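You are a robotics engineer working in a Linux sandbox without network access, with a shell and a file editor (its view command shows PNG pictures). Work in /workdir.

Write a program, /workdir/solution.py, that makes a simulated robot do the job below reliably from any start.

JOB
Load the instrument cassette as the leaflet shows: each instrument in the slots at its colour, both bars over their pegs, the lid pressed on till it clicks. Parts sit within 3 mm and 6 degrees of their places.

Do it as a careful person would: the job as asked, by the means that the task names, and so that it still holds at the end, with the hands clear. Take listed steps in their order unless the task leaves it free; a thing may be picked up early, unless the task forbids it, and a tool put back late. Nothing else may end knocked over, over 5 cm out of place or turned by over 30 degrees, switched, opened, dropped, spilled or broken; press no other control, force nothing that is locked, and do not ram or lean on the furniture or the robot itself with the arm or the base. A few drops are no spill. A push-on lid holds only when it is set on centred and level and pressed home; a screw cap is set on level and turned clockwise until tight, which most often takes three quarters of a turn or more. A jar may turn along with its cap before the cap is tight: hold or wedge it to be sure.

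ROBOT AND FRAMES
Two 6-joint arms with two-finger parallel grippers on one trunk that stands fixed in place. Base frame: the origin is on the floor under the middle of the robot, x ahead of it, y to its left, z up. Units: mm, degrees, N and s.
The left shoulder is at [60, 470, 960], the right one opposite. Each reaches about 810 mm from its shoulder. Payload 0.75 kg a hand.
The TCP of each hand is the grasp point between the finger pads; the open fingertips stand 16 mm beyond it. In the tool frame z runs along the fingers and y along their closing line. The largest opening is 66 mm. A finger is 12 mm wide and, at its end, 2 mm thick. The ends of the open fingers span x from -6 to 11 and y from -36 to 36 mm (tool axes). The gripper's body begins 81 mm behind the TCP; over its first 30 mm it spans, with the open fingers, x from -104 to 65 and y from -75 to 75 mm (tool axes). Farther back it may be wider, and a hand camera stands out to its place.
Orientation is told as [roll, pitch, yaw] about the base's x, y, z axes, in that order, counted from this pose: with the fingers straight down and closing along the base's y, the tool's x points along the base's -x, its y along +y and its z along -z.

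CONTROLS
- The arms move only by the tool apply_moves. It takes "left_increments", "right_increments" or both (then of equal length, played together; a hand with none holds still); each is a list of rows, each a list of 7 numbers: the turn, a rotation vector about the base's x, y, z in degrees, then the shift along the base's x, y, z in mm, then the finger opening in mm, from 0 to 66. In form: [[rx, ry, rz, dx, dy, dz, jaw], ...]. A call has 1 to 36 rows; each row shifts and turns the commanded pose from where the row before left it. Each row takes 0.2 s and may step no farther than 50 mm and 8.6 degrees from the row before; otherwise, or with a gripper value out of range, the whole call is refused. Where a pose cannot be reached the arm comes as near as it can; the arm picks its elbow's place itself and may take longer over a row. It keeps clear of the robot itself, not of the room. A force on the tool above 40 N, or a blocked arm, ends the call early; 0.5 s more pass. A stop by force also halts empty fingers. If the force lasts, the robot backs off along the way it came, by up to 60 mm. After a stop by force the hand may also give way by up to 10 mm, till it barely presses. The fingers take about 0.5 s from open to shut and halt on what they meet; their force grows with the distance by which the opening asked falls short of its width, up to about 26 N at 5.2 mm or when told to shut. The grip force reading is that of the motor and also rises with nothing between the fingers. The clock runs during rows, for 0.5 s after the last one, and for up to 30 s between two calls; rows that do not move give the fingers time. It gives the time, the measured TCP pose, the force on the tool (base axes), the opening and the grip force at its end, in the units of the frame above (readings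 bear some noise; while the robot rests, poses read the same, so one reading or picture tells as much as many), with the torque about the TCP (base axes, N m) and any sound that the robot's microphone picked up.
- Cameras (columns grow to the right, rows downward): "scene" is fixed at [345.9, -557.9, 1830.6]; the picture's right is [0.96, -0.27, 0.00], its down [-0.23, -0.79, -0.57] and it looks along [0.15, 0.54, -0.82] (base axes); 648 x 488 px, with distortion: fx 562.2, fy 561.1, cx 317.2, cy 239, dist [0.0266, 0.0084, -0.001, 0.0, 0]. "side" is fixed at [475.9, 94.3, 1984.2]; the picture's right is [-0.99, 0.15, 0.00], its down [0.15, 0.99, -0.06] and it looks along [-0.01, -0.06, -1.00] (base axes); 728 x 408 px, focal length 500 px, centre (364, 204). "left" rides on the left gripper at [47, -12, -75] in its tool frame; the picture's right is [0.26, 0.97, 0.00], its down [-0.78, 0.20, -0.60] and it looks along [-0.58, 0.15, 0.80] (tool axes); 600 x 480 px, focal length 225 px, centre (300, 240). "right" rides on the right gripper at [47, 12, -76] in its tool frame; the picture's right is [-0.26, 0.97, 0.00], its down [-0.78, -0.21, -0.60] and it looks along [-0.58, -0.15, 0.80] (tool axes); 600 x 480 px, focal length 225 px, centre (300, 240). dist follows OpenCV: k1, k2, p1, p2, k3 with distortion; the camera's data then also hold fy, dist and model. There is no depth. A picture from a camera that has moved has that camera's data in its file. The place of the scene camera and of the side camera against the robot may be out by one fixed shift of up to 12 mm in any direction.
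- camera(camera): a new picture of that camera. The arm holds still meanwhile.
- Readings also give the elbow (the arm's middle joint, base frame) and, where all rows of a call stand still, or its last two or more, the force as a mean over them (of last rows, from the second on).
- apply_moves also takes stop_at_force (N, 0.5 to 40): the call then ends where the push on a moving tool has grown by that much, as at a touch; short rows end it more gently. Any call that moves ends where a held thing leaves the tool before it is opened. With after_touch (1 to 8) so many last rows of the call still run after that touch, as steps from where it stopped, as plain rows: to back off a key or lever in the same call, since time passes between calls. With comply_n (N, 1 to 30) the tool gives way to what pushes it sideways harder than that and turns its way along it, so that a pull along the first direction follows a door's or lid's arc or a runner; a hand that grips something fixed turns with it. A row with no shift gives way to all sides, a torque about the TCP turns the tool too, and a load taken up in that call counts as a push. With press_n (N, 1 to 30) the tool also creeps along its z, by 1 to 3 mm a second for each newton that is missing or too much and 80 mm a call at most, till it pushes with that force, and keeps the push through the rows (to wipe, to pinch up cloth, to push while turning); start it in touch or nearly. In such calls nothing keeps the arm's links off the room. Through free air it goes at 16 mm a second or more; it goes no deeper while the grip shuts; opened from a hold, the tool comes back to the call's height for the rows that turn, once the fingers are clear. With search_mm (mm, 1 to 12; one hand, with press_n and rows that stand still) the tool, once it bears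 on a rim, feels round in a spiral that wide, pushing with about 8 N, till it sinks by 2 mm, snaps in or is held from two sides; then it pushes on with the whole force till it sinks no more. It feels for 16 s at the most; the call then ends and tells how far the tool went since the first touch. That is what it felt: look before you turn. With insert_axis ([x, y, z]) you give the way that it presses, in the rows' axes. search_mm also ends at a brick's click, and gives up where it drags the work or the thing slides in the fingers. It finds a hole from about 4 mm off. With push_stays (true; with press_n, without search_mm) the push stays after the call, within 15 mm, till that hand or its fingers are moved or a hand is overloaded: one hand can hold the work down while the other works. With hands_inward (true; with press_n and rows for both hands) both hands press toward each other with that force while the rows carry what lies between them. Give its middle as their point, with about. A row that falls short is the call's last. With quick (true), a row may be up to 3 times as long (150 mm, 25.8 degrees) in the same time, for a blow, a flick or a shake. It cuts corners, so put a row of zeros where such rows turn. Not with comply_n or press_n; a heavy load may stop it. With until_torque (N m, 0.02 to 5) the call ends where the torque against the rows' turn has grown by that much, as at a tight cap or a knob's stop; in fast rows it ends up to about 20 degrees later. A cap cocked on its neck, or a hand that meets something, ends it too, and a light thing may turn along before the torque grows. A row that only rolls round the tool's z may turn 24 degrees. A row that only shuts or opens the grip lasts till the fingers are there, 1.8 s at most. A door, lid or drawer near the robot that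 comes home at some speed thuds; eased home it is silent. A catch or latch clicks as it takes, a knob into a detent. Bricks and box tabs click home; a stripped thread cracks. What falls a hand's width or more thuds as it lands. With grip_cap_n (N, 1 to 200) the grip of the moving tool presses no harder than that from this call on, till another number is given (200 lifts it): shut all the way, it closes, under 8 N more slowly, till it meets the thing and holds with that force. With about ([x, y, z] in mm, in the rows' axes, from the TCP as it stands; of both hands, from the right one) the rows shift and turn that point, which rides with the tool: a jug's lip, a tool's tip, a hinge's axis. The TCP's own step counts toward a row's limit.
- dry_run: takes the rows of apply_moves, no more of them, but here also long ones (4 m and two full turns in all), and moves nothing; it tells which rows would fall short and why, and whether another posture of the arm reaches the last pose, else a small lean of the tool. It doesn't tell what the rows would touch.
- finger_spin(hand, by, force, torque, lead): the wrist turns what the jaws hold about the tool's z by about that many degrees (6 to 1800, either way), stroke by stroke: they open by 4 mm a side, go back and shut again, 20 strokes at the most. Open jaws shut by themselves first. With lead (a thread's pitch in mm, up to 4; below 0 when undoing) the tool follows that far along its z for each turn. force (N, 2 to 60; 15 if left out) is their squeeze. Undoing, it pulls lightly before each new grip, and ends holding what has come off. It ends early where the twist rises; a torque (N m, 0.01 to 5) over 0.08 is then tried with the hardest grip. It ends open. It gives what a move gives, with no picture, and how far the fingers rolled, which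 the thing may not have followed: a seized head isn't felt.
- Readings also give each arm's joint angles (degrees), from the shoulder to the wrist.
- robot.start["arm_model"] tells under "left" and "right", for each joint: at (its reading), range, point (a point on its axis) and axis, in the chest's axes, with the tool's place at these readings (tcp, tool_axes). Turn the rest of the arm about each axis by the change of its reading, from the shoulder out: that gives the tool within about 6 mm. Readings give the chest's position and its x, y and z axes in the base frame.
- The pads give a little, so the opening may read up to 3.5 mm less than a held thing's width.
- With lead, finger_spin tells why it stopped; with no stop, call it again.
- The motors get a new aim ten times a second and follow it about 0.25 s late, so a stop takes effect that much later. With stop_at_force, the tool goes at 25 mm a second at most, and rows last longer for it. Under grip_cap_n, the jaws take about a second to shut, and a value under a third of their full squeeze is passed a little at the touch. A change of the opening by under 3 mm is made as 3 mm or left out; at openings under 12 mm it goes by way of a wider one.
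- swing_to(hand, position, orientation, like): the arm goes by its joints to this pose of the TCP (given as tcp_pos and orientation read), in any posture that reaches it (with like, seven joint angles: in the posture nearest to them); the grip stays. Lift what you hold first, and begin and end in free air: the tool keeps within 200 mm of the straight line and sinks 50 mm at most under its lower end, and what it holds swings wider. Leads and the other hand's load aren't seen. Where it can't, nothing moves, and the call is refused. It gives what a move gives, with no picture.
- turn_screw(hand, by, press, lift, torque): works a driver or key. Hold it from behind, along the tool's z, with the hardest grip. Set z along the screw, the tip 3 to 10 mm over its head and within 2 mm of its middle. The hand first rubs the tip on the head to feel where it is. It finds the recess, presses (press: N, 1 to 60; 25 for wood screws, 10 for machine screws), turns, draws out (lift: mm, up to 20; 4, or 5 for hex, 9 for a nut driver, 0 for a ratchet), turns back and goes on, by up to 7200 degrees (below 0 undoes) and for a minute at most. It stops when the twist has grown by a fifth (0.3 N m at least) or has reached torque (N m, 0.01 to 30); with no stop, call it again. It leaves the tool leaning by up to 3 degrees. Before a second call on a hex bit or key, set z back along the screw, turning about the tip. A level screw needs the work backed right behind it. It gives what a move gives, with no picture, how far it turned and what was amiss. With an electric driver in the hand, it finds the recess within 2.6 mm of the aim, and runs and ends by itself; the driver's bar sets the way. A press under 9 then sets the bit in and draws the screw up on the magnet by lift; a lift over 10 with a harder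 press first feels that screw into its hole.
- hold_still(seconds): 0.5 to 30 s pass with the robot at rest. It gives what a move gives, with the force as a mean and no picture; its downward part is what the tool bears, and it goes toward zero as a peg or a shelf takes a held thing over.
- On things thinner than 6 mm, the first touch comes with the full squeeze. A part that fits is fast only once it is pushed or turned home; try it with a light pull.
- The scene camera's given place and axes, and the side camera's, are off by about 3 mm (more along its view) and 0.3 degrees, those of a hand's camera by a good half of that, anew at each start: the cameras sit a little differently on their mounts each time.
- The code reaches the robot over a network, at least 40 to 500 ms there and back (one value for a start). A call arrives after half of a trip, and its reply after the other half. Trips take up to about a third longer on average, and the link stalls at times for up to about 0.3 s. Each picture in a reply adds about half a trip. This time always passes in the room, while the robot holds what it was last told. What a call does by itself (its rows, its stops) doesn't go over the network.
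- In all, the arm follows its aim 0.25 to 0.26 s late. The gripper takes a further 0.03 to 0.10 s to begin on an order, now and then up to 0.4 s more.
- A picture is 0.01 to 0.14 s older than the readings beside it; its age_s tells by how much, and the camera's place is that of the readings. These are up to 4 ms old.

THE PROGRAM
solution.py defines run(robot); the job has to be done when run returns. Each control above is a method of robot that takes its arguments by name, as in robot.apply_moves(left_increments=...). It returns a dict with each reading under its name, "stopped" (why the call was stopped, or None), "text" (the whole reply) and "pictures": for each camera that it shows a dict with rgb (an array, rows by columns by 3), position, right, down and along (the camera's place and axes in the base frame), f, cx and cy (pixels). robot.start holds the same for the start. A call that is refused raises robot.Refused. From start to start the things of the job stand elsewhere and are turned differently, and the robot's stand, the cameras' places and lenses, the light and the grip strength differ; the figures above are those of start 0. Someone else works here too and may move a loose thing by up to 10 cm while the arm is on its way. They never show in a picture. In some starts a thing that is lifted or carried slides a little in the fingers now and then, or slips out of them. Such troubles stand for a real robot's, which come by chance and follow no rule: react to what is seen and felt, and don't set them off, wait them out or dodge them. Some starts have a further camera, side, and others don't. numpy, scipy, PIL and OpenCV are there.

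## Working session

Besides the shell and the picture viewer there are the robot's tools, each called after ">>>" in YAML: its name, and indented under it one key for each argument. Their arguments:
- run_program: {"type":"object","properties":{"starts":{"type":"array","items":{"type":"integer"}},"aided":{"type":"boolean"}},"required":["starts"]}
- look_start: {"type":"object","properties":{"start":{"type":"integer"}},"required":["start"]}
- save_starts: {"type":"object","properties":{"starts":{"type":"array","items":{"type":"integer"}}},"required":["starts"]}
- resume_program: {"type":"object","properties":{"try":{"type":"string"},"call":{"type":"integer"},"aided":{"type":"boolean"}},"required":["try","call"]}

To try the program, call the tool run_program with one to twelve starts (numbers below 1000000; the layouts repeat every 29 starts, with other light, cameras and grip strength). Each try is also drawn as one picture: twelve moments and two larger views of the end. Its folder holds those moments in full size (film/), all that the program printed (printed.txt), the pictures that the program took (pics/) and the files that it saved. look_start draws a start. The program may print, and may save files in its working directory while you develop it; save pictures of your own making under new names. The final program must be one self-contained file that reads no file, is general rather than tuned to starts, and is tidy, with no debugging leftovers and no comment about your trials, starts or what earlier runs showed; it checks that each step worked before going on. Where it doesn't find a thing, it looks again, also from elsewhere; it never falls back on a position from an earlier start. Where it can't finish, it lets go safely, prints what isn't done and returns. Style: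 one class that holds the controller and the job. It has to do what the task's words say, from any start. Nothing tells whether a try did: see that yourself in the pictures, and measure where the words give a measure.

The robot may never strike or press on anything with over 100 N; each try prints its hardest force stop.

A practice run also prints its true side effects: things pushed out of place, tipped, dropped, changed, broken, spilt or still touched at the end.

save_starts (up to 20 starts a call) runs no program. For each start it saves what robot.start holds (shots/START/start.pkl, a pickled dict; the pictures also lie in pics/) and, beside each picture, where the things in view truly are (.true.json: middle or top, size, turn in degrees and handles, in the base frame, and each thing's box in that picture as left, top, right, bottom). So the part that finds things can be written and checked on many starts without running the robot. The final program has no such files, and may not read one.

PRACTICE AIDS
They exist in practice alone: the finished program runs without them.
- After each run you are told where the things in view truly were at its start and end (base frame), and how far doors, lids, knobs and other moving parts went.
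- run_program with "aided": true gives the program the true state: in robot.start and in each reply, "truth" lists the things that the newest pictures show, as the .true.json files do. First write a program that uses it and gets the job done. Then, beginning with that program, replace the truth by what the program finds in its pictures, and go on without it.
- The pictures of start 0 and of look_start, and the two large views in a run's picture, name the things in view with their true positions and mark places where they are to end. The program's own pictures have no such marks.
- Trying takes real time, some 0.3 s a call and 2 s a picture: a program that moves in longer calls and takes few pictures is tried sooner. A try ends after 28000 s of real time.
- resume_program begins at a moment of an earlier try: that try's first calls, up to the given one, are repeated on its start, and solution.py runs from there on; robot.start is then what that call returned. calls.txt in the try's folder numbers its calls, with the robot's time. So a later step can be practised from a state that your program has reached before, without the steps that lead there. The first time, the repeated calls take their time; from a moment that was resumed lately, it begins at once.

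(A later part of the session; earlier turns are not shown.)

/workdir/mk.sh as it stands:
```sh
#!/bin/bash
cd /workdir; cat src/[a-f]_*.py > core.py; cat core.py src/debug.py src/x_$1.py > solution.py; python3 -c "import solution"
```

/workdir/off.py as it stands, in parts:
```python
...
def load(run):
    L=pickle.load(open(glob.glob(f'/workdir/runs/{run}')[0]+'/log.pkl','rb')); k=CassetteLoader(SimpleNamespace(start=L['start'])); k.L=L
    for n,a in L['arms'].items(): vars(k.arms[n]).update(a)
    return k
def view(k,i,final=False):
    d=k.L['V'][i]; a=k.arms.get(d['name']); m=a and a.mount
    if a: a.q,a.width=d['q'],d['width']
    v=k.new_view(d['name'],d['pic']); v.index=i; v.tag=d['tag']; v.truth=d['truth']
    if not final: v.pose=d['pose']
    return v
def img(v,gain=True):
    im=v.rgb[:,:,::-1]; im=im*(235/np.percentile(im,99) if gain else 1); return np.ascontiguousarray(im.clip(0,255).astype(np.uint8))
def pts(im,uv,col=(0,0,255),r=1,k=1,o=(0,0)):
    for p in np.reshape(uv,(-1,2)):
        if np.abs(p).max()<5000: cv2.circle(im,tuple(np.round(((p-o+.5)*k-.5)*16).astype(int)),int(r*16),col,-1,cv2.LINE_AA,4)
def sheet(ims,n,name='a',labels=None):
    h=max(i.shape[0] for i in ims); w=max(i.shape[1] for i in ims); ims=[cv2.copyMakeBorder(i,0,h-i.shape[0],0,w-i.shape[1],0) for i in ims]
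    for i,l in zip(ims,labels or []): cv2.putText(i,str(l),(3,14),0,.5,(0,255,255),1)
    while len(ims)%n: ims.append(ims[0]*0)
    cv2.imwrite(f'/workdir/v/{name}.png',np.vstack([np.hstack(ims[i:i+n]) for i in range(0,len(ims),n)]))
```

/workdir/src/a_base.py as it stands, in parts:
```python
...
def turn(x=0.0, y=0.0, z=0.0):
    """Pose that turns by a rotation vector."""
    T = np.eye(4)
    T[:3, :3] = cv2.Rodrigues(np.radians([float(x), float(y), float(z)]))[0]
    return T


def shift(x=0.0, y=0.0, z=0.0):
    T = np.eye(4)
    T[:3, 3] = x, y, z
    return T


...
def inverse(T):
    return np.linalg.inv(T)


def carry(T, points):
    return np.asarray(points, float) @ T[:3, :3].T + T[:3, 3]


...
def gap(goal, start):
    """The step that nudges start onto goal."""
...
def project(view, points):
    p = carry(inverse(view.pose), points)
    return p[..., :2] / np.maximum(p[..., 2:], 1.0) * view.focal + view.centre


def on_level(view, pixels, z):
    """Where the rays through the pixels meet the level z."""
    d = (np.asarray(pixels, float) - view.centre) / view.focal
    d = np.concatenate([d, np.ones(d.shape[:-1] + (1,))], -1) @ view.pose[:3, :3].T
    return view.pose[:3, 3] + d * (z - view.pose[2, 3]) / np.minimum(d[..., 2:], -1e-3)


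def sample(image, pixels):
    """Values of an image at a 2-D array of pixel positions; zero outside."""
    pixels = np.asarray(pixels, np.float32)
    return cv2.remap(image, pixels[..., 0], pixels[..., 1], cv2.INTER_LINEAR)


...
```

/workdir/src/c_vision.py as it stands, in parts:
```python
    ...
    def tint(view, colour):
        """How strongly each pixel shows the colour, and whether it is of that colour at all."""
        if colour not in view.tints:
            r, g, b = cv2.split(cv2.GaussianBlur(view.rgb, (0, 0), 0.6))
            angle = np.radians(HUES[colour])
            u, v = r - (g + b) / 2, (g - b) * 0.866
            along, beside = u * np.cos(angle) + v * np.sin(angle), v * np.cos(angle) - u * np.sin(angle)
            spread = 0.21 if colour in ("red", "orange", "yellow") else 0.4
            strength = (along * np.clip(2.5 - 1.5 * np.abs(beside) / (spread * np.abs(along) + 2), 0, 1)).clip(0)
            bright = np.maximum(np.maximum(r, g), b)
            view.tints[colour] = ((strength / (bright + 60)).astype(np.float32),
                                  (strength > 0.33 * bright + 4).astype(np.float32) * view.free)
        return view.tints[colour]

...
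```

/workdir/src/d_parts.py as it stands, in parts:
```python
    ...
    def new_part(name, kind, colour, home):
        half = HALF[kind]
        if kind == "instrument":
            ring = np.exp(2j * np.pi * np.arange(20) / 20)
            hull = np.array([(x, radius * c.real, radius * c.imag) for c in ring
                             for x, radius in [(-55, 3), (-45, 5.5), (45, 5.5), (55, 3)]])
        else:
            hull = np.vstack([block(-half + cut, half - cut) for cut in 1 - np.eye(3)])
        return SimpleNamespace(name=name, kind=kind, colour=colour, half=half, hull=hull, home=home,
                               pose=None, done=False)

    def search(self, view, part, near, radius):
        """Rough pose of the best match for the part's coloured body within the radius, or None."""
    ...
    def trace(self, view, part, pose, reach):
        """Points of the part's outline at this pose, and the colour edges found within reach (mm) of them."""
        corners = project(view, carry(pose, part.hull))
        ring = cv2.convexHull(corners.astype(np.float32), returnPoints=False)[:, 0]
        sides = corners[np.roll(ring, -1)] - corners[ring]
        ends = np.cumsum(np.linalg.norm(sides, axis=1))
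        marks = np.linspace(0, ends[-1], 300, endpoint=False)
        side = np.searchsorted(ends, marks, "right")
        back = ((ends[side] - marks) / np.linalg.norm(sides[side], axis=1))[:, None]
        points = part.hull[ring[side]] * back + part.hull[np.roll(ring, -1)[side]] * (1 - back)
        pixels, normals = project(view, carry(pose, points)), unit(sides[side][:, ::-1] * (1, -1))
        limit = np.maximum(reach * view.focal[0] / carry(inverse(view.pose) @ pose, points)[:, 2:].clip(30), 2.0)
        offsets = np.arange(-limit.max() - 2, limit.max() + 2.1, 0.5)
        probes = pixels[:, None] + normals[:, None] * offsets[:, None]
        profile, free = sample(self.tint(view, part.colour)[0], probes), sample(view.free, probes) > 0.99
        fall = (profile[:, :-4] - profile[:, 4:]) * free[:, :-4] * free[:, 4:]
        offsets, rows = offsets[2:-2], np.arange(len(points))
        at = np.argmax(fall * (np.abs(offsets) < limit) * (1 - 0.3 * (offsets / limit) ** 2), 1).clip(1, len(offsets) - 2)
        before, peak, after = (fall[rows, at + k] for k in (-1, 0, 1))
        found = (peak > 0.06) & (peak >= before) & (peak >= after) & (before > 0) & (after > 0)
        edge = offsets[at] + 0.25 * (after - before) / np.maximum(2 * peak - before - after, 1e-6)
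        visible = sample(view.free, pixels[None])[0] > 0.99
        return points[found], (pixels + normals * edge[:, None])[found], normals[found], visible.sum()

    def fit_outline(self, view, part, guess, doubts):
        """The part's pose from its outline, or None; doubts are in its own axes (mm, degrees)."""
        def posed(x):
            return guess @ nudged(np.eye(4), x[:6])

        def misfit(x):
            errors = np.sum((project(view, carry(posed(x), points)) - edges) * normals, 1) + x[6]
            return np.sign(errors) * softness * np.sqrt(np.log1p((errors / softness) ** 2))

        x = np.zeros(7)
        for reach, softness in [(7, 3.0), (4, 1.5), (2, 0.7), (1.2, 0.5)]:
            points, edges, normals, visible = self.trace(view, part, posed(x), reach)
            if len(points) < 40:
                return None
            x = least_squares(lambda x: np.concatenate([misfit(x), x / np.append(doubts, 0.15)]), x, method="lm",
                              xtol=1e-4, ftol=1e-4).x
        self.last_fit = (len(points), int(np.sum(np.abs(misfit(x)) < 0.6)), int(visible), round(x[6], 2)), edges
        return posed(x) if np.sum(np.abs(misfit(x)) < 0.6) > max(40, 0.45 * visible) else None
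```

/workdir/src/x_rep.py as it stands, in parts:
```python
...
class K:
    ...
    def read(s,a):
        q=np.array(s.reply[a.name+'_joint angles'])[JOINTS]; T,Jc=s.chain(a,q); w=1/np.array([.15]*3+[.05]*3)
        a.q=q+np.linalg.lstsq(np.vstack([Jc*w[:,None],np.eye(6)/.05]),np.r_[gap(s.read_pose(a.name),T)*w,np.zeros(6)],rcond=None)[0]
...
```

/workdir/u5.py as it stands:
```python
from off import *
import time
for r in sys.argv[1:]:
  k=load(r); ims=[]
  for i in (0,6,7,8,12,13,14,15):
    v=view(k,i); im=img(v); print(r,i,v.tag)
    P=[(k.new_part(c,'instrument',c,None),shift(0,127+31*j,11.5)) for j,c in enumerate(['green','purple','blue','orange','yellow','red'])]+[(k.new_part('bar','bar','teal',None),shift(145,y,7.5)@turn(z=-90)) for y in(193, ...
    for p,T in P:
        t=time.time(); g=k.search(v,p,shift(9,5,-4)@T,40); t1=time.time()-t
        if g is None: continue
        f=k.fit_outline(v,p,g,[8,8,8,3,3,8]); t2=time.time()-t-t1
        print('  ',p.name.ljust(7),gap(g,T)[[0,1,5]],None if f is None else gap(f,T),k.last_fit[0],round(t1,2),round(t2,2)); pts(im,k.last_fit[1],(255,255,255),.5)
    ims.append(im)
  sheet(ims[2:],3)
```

View /workdir/v/a.png

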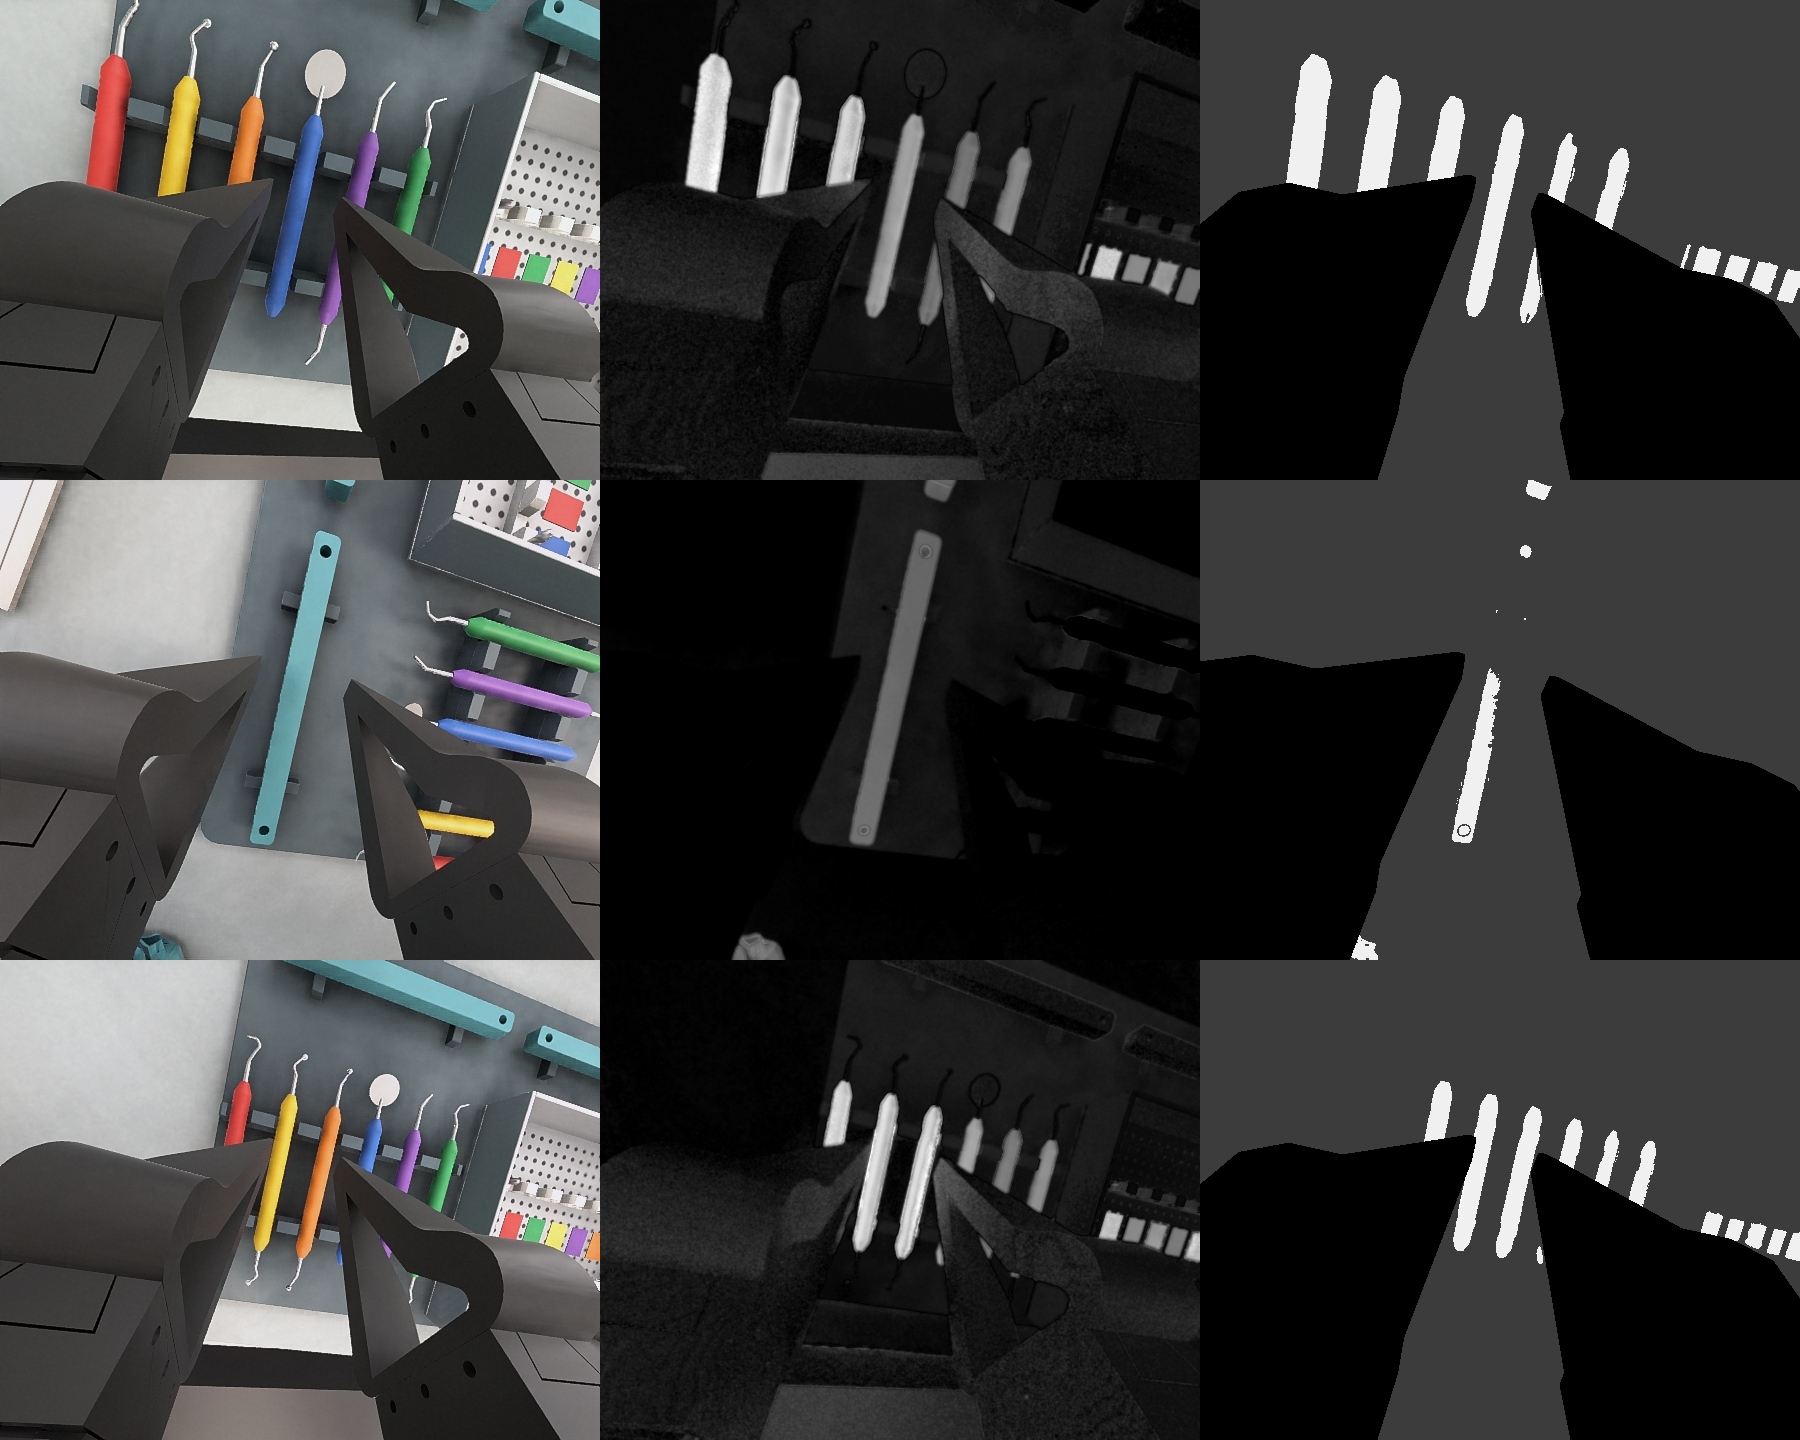

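```bash
cd /workdir && python3 - <<'E'
s=open('src/d_parts.py').read()
a=s.index('        offsets, rows = offsets[2:-2]'); b=s.index('        visible = sample(view.free, pixels[None])')
s=s[:a]+'''        before, peak, after, offsets = fall[:, :-2], fall[:, 1:-1], fall[:, 2:], offsets[3:-3]
        merit = peak * (peak >= before) * (peak > after) * (before > 0) * (after > 0) * (np.abs(offsets) < limit)
        at = np.argmax(merit * (1 - 0.3 * (offsets / limit) ** 2), 1)
        fine = 0.25 * (after - before) / np.maximum(2 * peak - before - after, 1e-6)
        edge, found = offsets[at] + fine[np.arange(len(at)), at], merit.max(1) > 0.045
'''+s[b:]
open('src/d_parts.py','w').write(s)
s=open('src/c_vision.py').read()
a=s.index('            bright = np.max'); b=s.index('        return view.tints')
s=s[:a]+'''            strength = (strength / (np.maximum(np.maximum(r, g), b) + 60)).astype(np.float32)
            view.tints[colour] = strength, (strength > (0.17 if colour == "teal" else 0.19)) * view.free
'''+s[b:]
open('src/c_vision.py','w').write(s)
E
./mk.sh data; cat > u6.py <<'E'
from off import *
ims=[]
for r,i,c,T in [('011_start2',15,'teal',shift(145,-7,7.5)@turn(z=-90)),('011_start17',13,'teal',shift(145,193,7.5)@turn(z=-90)),('011_start2',8,'blue',shift(0,189,11.5)),('011_start2',7,'yellow',shift(0,251,11.5)),('011_start17',8,'blue',shift(0,189,11.5)),('011_start24',8,'blue',shift(0,189,11.5))]:
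    k=load(r); v=view(k,i); p=k.new_part(c,'bar' if c=='teal' else 'instrument',c,None); g=k.search(v,p,T,60)
    if g is None: print('none'); continue
    f=k.fit_outline(v,p,g,[8,8,8,.1,.1,8]); print(r,c,None if f is None else gap(f,T),k.last_fit[0]); f=g if f is None else f
    steps=np.arange(-100,100,.15); st2=np.arange(-14,14,.15); G=np.stack(np.meshgrid(steps,st2,[5. if c=='teal' else 0]),-1)[:,:,0]
    im=sample(img(v),project(v,carry(f,G))); e=carry(inverse(f),on_level(v,k.last_fit[1],f[2,3]+(5 if c=='teal' else 0)))[:,:2]; pts(im,(e+(100,14))/.15,(255,255,255),1)
    h=carry(inverse(f),on_level(v,project(v,carry(f,p.hull)),f[2,3]+(5 if c=='teal' else 0)))[:,:2]; cv2.polylines(im,[cv2.convexHull(((h+(100,14))/.15*16).astype(np.int32))],True,(0,0,255),1,cv2.LINE_AA,4)
    ims.append(im); S=k.tint(v,c)[0]; print('  in',np.percentile(sample(S,project(v,carry(f,G[80:106,400:900]))),[10,50,90]),'out',np.percentile(sample(S,project(v,carry(f,G[:15,400:900]))),[10,50,90]))
sheet(ims,1)
E
python3 u6.py
```

```text
011_start2 teal [ 0.29  0.22  1.3  -0.    0.02  0.02] (300, 291, 300, np.float64(0.44))
  in [0.27 0.28 0.28] out [0.05 0.06 0.06]
011_start17 teal [ 0.77 -0.47  0.18 -0.02  0.01 -0.03] (291, 258, 300, np.float64(0.28))
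  in [0.27 0.27 0.28] out [0.06 0.07 0.07]
011_start2 blue [ 1.12 -0.78  0.27 -0.    0.    0.06] (300, 269, 300, np.float64(0.27))
  in [0.38 0.4  0.41] out [0.04 0.05 0.07]
011_start2 yellow [ 0.34 -0.47  7.96 -0.    0.    0.05] (228, 197, 267, np.float64(0.37))
  in [0.48 0.51 0.56] out [0. 0. 0.]
011_start17 blue [ 0.2  -1.1  -1.85  0.   -0.   -0.01] (299, 274, 300, np.float64(0.3))
  in [0.39 0.4  0.41] out [0.05 0.06 0.08]
011_start24 blue [ 1.38 -0.62  1.82  0.   -0.    0.05] (291, 254, 300, np.float64(0.2))
  in [0.36 0.38 0.39] out [0.03 0.05 0.07]
```

View /workdir/v/a.png

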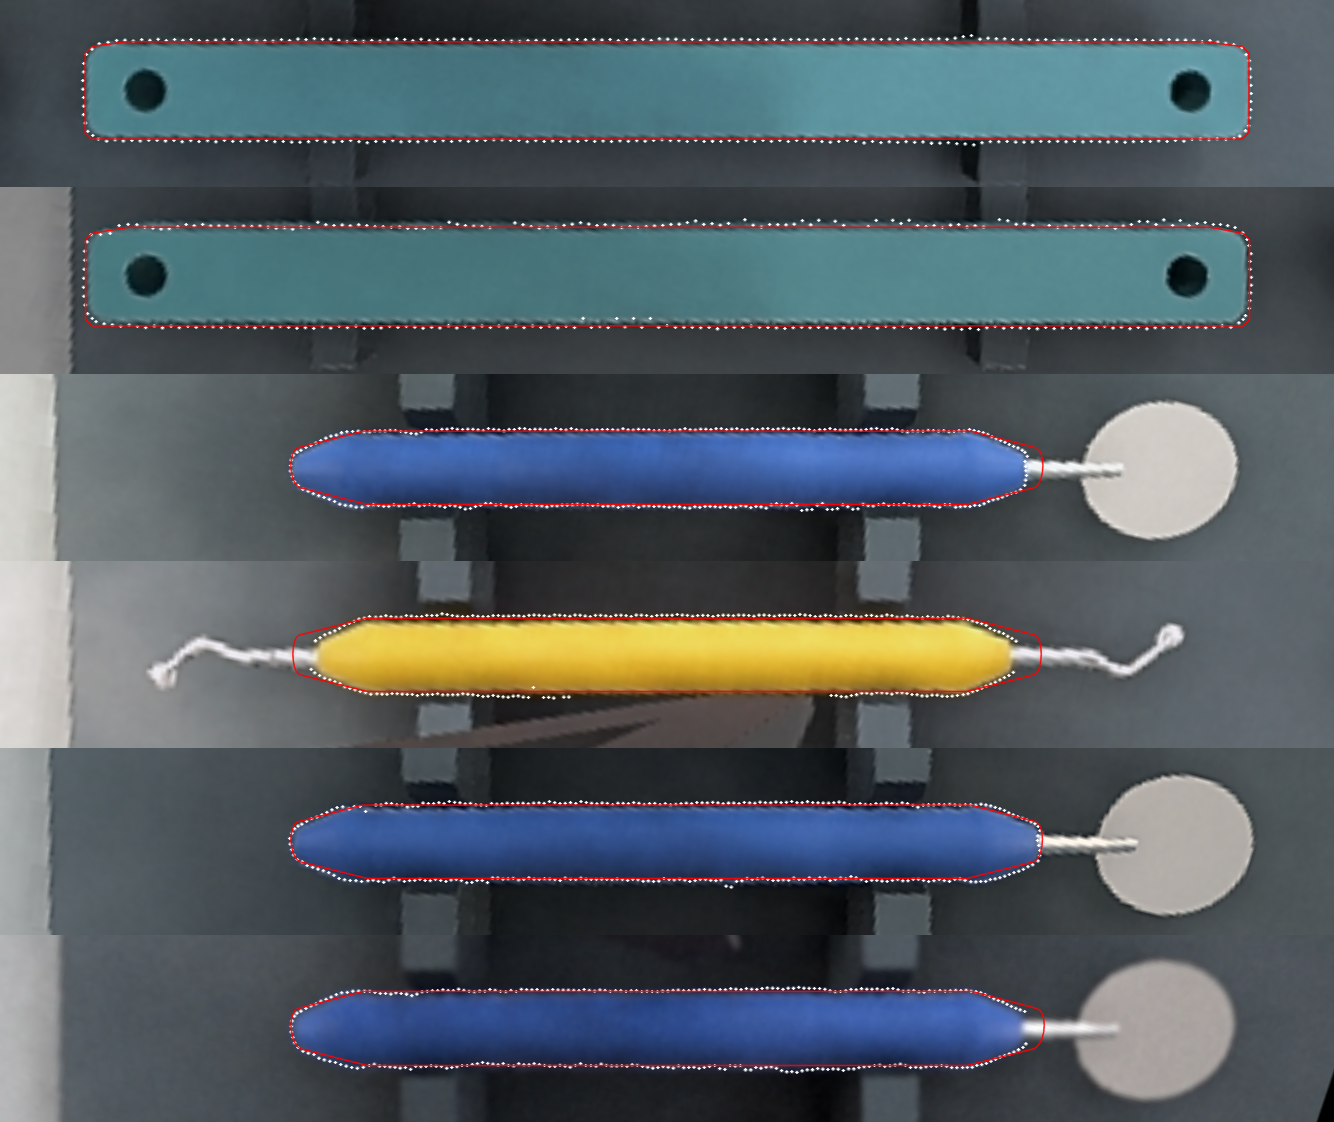

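```bash
cd /workdir && python3 - <<'E'
s=open('src/d_parts.py').read()
s=s.replace("np.concatenate([misfit(x), x / np.append(doubts, 0.15)])","np.concatenate([misfit(x) / 1.3, x / np.append(doubts, 1.0)])")
s=s.replace("[(-55, 3), (-45, 5.5), (45, 5.5), (55, 3)]","[(-54.3, 2.6), (-45, 5.5), (45, 5.5), (54.3, 2.6)]")
s=s.replace("round(x[6], 2))","round(float(x[6]), 2))")
open('src/d_parts.py','w').write(s)
E
./mk.sh data; sed -i 's/\[8,8,8,3,3,8\]/[8,8,8,2,1.5,8]/; s/for i in (0,6,7,8,12,13,14,15)/for i in (6,7,8,12,13,14,15)/' u5.py; python3 u5.py 011_start2 011_start17
```

```text
011_start2 6 over
   green   [ 0. -2.  0.] [ 0.09 -2.89 -3.21  0.05 -0.08 -0.03] (299, 299, 300, 0.76) 0.13 0.01
   purple  [ 0. -2.  0.] [ 0.07 -2.68 -4.47  0.03 -0.07 -0.05] (300, 300, 300, 0.86) 0.12 0.01
   blue    [ 0. -2.  0.] [ 0.14 -1.87 -3.75  0.07 -0.05  0.07] (300, 300, 300, 0.9) 0.12 0.01
   orange  [0. 0. 0.] [-0.39 -1.37 -6.48  0.02 -0.08 -0.17] (256, 256, 300, 1.33) 0.12 0.01
   yellow  [2. 0. 0.] [-0.22 -0.51 -5.18  0.   -0.02  0.02] (247, 247, 300, 1.38) 0.11 0.01
   red     [0. 0. 0.] [-0.26  0.19 -5.68  0.   -0.11 -0.12] (284, 283, 300, 1.09) 0.12 0.01
   bar     [ 3. -1.  0.] [ 1.46 -0.58 -0.17  0.06  0.2   0.16] (291, 284, 300, 1.03) 0.19 0.01
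   bar     [ 3. -7.  0.] [ 2.43 -3.82 -1.65 -0.19  0.09 -0.05] (295, 293, 300, 0.71) 0.18 0.01
011_start2 7 inst
   green   [ 2. -4.  0.] [ 2.11 -4.24 -3.7  -0.02 -0.    0.39] (132, 118, 140, 0.55) 0.12 0.02
   orange  [ 0. -2.  0.] [ 0.09 -1.33 -3.48  0.01  0.06  0.07] (245, 217, 300, 1.37) 0.12 0.01
   yellow  [ 2. -2.  0.] [ 0.03 -0.69 -2.54  0.09  0.1   0.01] (218, 214, 266, 1.24) 0.11 0.01
   bar     [ 3. -9.  3.] [ 0.86  0.61 -0.96  0.98 -0.52  1.05] (170, 167, 220, 1.91) 0.18 0.02
   bar     [5. 1. 0.] [-0.76 -0.85  1.34  0.33 -0.14  0.4 ] (101, 91, 119, 1.36) 0.18 0.02
011_start2 8 inst
   purple  [ 0. -2.  0.] [ 0.08 -0.99 -0.67  0.38 -0.27  0.02] (194, 173, 198, 0.58) 0.12 0.01
   blue    [ 0. -2.  0.] [ 0.01 -0.84 -0.35  0.25 -0.16  0.06] (300, 272, 300, 0.46) 0.11 0.01
   yellow  [ 4.  4. -3.] [ 0.47  0.43 -1.77 -0.12  0.34  0.07] (139, 132, 152, 1.35) 0.11 0.01
   red     [4. 0. 3.] [ 1.47  1.65 -3.55  0.3   0.49  0.66] (167, 134, 167, 0.78) 0.11 0.01
011_start2 12 bar
   green   [-2. -2.  0.] [ 1.53 -0.55  0.67  0.01  0.44 -0.17] (289, 265, 300, 0.43) 0.11 0.02
   purple  [-2. -2.  0.] [ 0.57 -0.74 -0.32 -0.16  0.27  0.04] (287, 250, 300, 0.75) 0.12 0.02
   bar     [-1.  1.  0.] [ 0.26 -0.03  0.4  -0.06  0.84  0.02] (236, 224, 241, 1.11) 0.18 0.01
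011_start2 13 bar
   green   [-4. -2.  0.] [ 2.89  0.36  2.63  0.03  1.25 -0.49] (251, 222, 266, -0.18) 0.12 0.02
   purple  [-6. -2.  0.] [ 0.63 -0.66 -0.04 -0.05  0.55 -0.  ] (276, 236, 300, 0.73) 0.12 0.02
   blue    [-8.  0.  0.] [-0.38 -0.62 -0.63  0.01  0.96 -0.37] (224, 176, 231, 0.01) 0.12 0.02
   bar     [-1.  1.  0.] [-0.   -0.02  1.12  0.04 -0.91 -0.04] (300, 290, 300, 0.89) 0.19 0.02
011_start2 14 bar
   bar     [ 3. -1. -3.] [ 0.72  0.7  -0.75 -0.46  0.11 -0.13] (155, 150, 156, 0.73) 0.18 0.01
   bar     [3. 1. 0.] [ 0.45  0.43  1.09 -0.3   0.34 -0.08] (300, 295, 300, 0.53) 0.17 0.01
011_start2 15 bar
   bar     [1. 1. 0.] [ 0.32  0.52  1.1  -0.3   0.51 -0.02] (300, 294, 300, 0.54) 0.17 0.01
011_start17 6 over
   green   [ 0. -2.  0.] [-0.82 -1.12 -3.91 -0.01 -0.04  0.12] (300, 300, 300, 0.81) 0.11 0.01
   purple  [0. 0. 0.] [-0.8  -1.29 -5.63  0.04 -0.06  0.11] (300, 300, 300, 0.94) 0.12 0.01
   blue    [0. 0. 0.] [-0.86 -0.84 -5.05 -0.13 -0.07  0.16] (300, 300, 300, 0.9) 0.11 0.01
   orange  [0. 0. 0.] [-0.85 -0.23 -6.73 -0.   -0.16  0.03] (300, 300, 300, 1.04) 0.11 0.01
   yellow  [0. 0. 0.] [-0.78  0.35 -4.58  0.01 -0.05  0.01] (300, 300, 300, 0.99) 0.11 0.01
   red     [0. 0. 0.] [-0.9   0.74 -5.   -0.03 -0.06 -0.01] (300, 300, 300, 0.84) 0.12 0.01
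   bar     [1. 1. 0.] [-0.35  1.09  0.98 -0.6  -0.01 -0.23] (262, 242, 300, 0.39) 0.18 0.02
   bar     [ 1. -3.  0.] [ 1.47 -2.13 -3.36  0.07  0.08  0.05] (293, 289, 300, 0.61) 0.18 0.01
011_start17 7 inst
   green   [ 2. -4.  0.] [ 1.41 -3.88 -4.09 -0.03  0.05 -0.15] (142, 129, 148, 0.8) 0.12 0.01
   orange  [ 0. -2.  0.] [ 0.02 -1.02 -2.31 -0.15 -0.07  0.04] (294, 287, 300, 1.1) 0.12 0.01
   yellow  [ 2. -2.  0.] [ 0.04 -0.61 -0.99  0.   -0.12  0.07] (240, 234, 261, 0.81) 0.12 0.01
   bar     [ 3. -9.  3.] [ 2.03 -2.62 -2.95  1.12 -0.3   1.24] (135, 117, 242, 0.96) 0.18 0.02
   bar     [5. 1. 0.] None (72, 47, 130, 0.82) 0.18 0.02
011_start17 8 inst
   green   [ 4. -4.  0.] [ 2.8  -3.08 -3.78 -0.11  0.2  -0.09] (137, 118, 137, 0.69) 0.12 0.02
   blue    [2. 0. 0.] [ 0.25 -0.87  0.11  0.16  0.02 -0.03] (300, 276, 300, 0.25) 0.11 0.01
   yellow  [4. 2. 0.] [ 1.37  0.96 -3.18 -0.15  0.37  0.07] (155, 145, 163, 1.06) 0.12 0.02
   red     [4. 0. 3.] [ 1.98  2.02 -4.08  0.28  0.63  0.62] (186, 171, 199, 0.67) 0.12 0.02
011_start17 12 bar
   green   [ 0. -2.  0.] [ 1.23 -1.93 -3.3  -0.03 -0.3   0.32] (216, 193, 224, 0.46) 0.11 0.02
   purple  [ 0. -2.  0.] [ 0.94 -1.04 -2.17 -0.01  0.06  0.06] (241, 220, 245, 0.79) 0.12 0.02
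   blue    [ 0. -2.  0.] [ 1.69 -0.94 -0.92  0.02  0.01  0.12] (214, 187, 218, 0.33) 0.12 0.02
   bar     [3. 1. 0.] [ 0.63 -0.2   0.47 -0.48  0.17 -0.14] (286, 277, 300, 0.31) 0.18 0.02
011_start17 13 bar
   bar     [1. 1. 0.] [ 0.72  0.66  0.13 -1.16  0.45 -0.27] (296, 269, 300, 0.41) 0.18 0.02
011_start17 14 bar
   bar     [ 5. -1. -3.] [ 0.19  0.33  0.16 -0.26  0.22 -0.23] (151, 122, 155, 1.37) 0.18 0.01
   bar     [ 3. -1.  0.] [ 0.39  0.02 -0.12 -0.24  0.35 -0.16] (295, 226, 300, 1.23) 0.18 0.02
011_start17 15 bar
   bar     [3. 1. 0.] [ 0.22  0.34  0.24 -0.45  0.34 -0.15] (264, 239, 274, 1.26) 0.18 0.02
```

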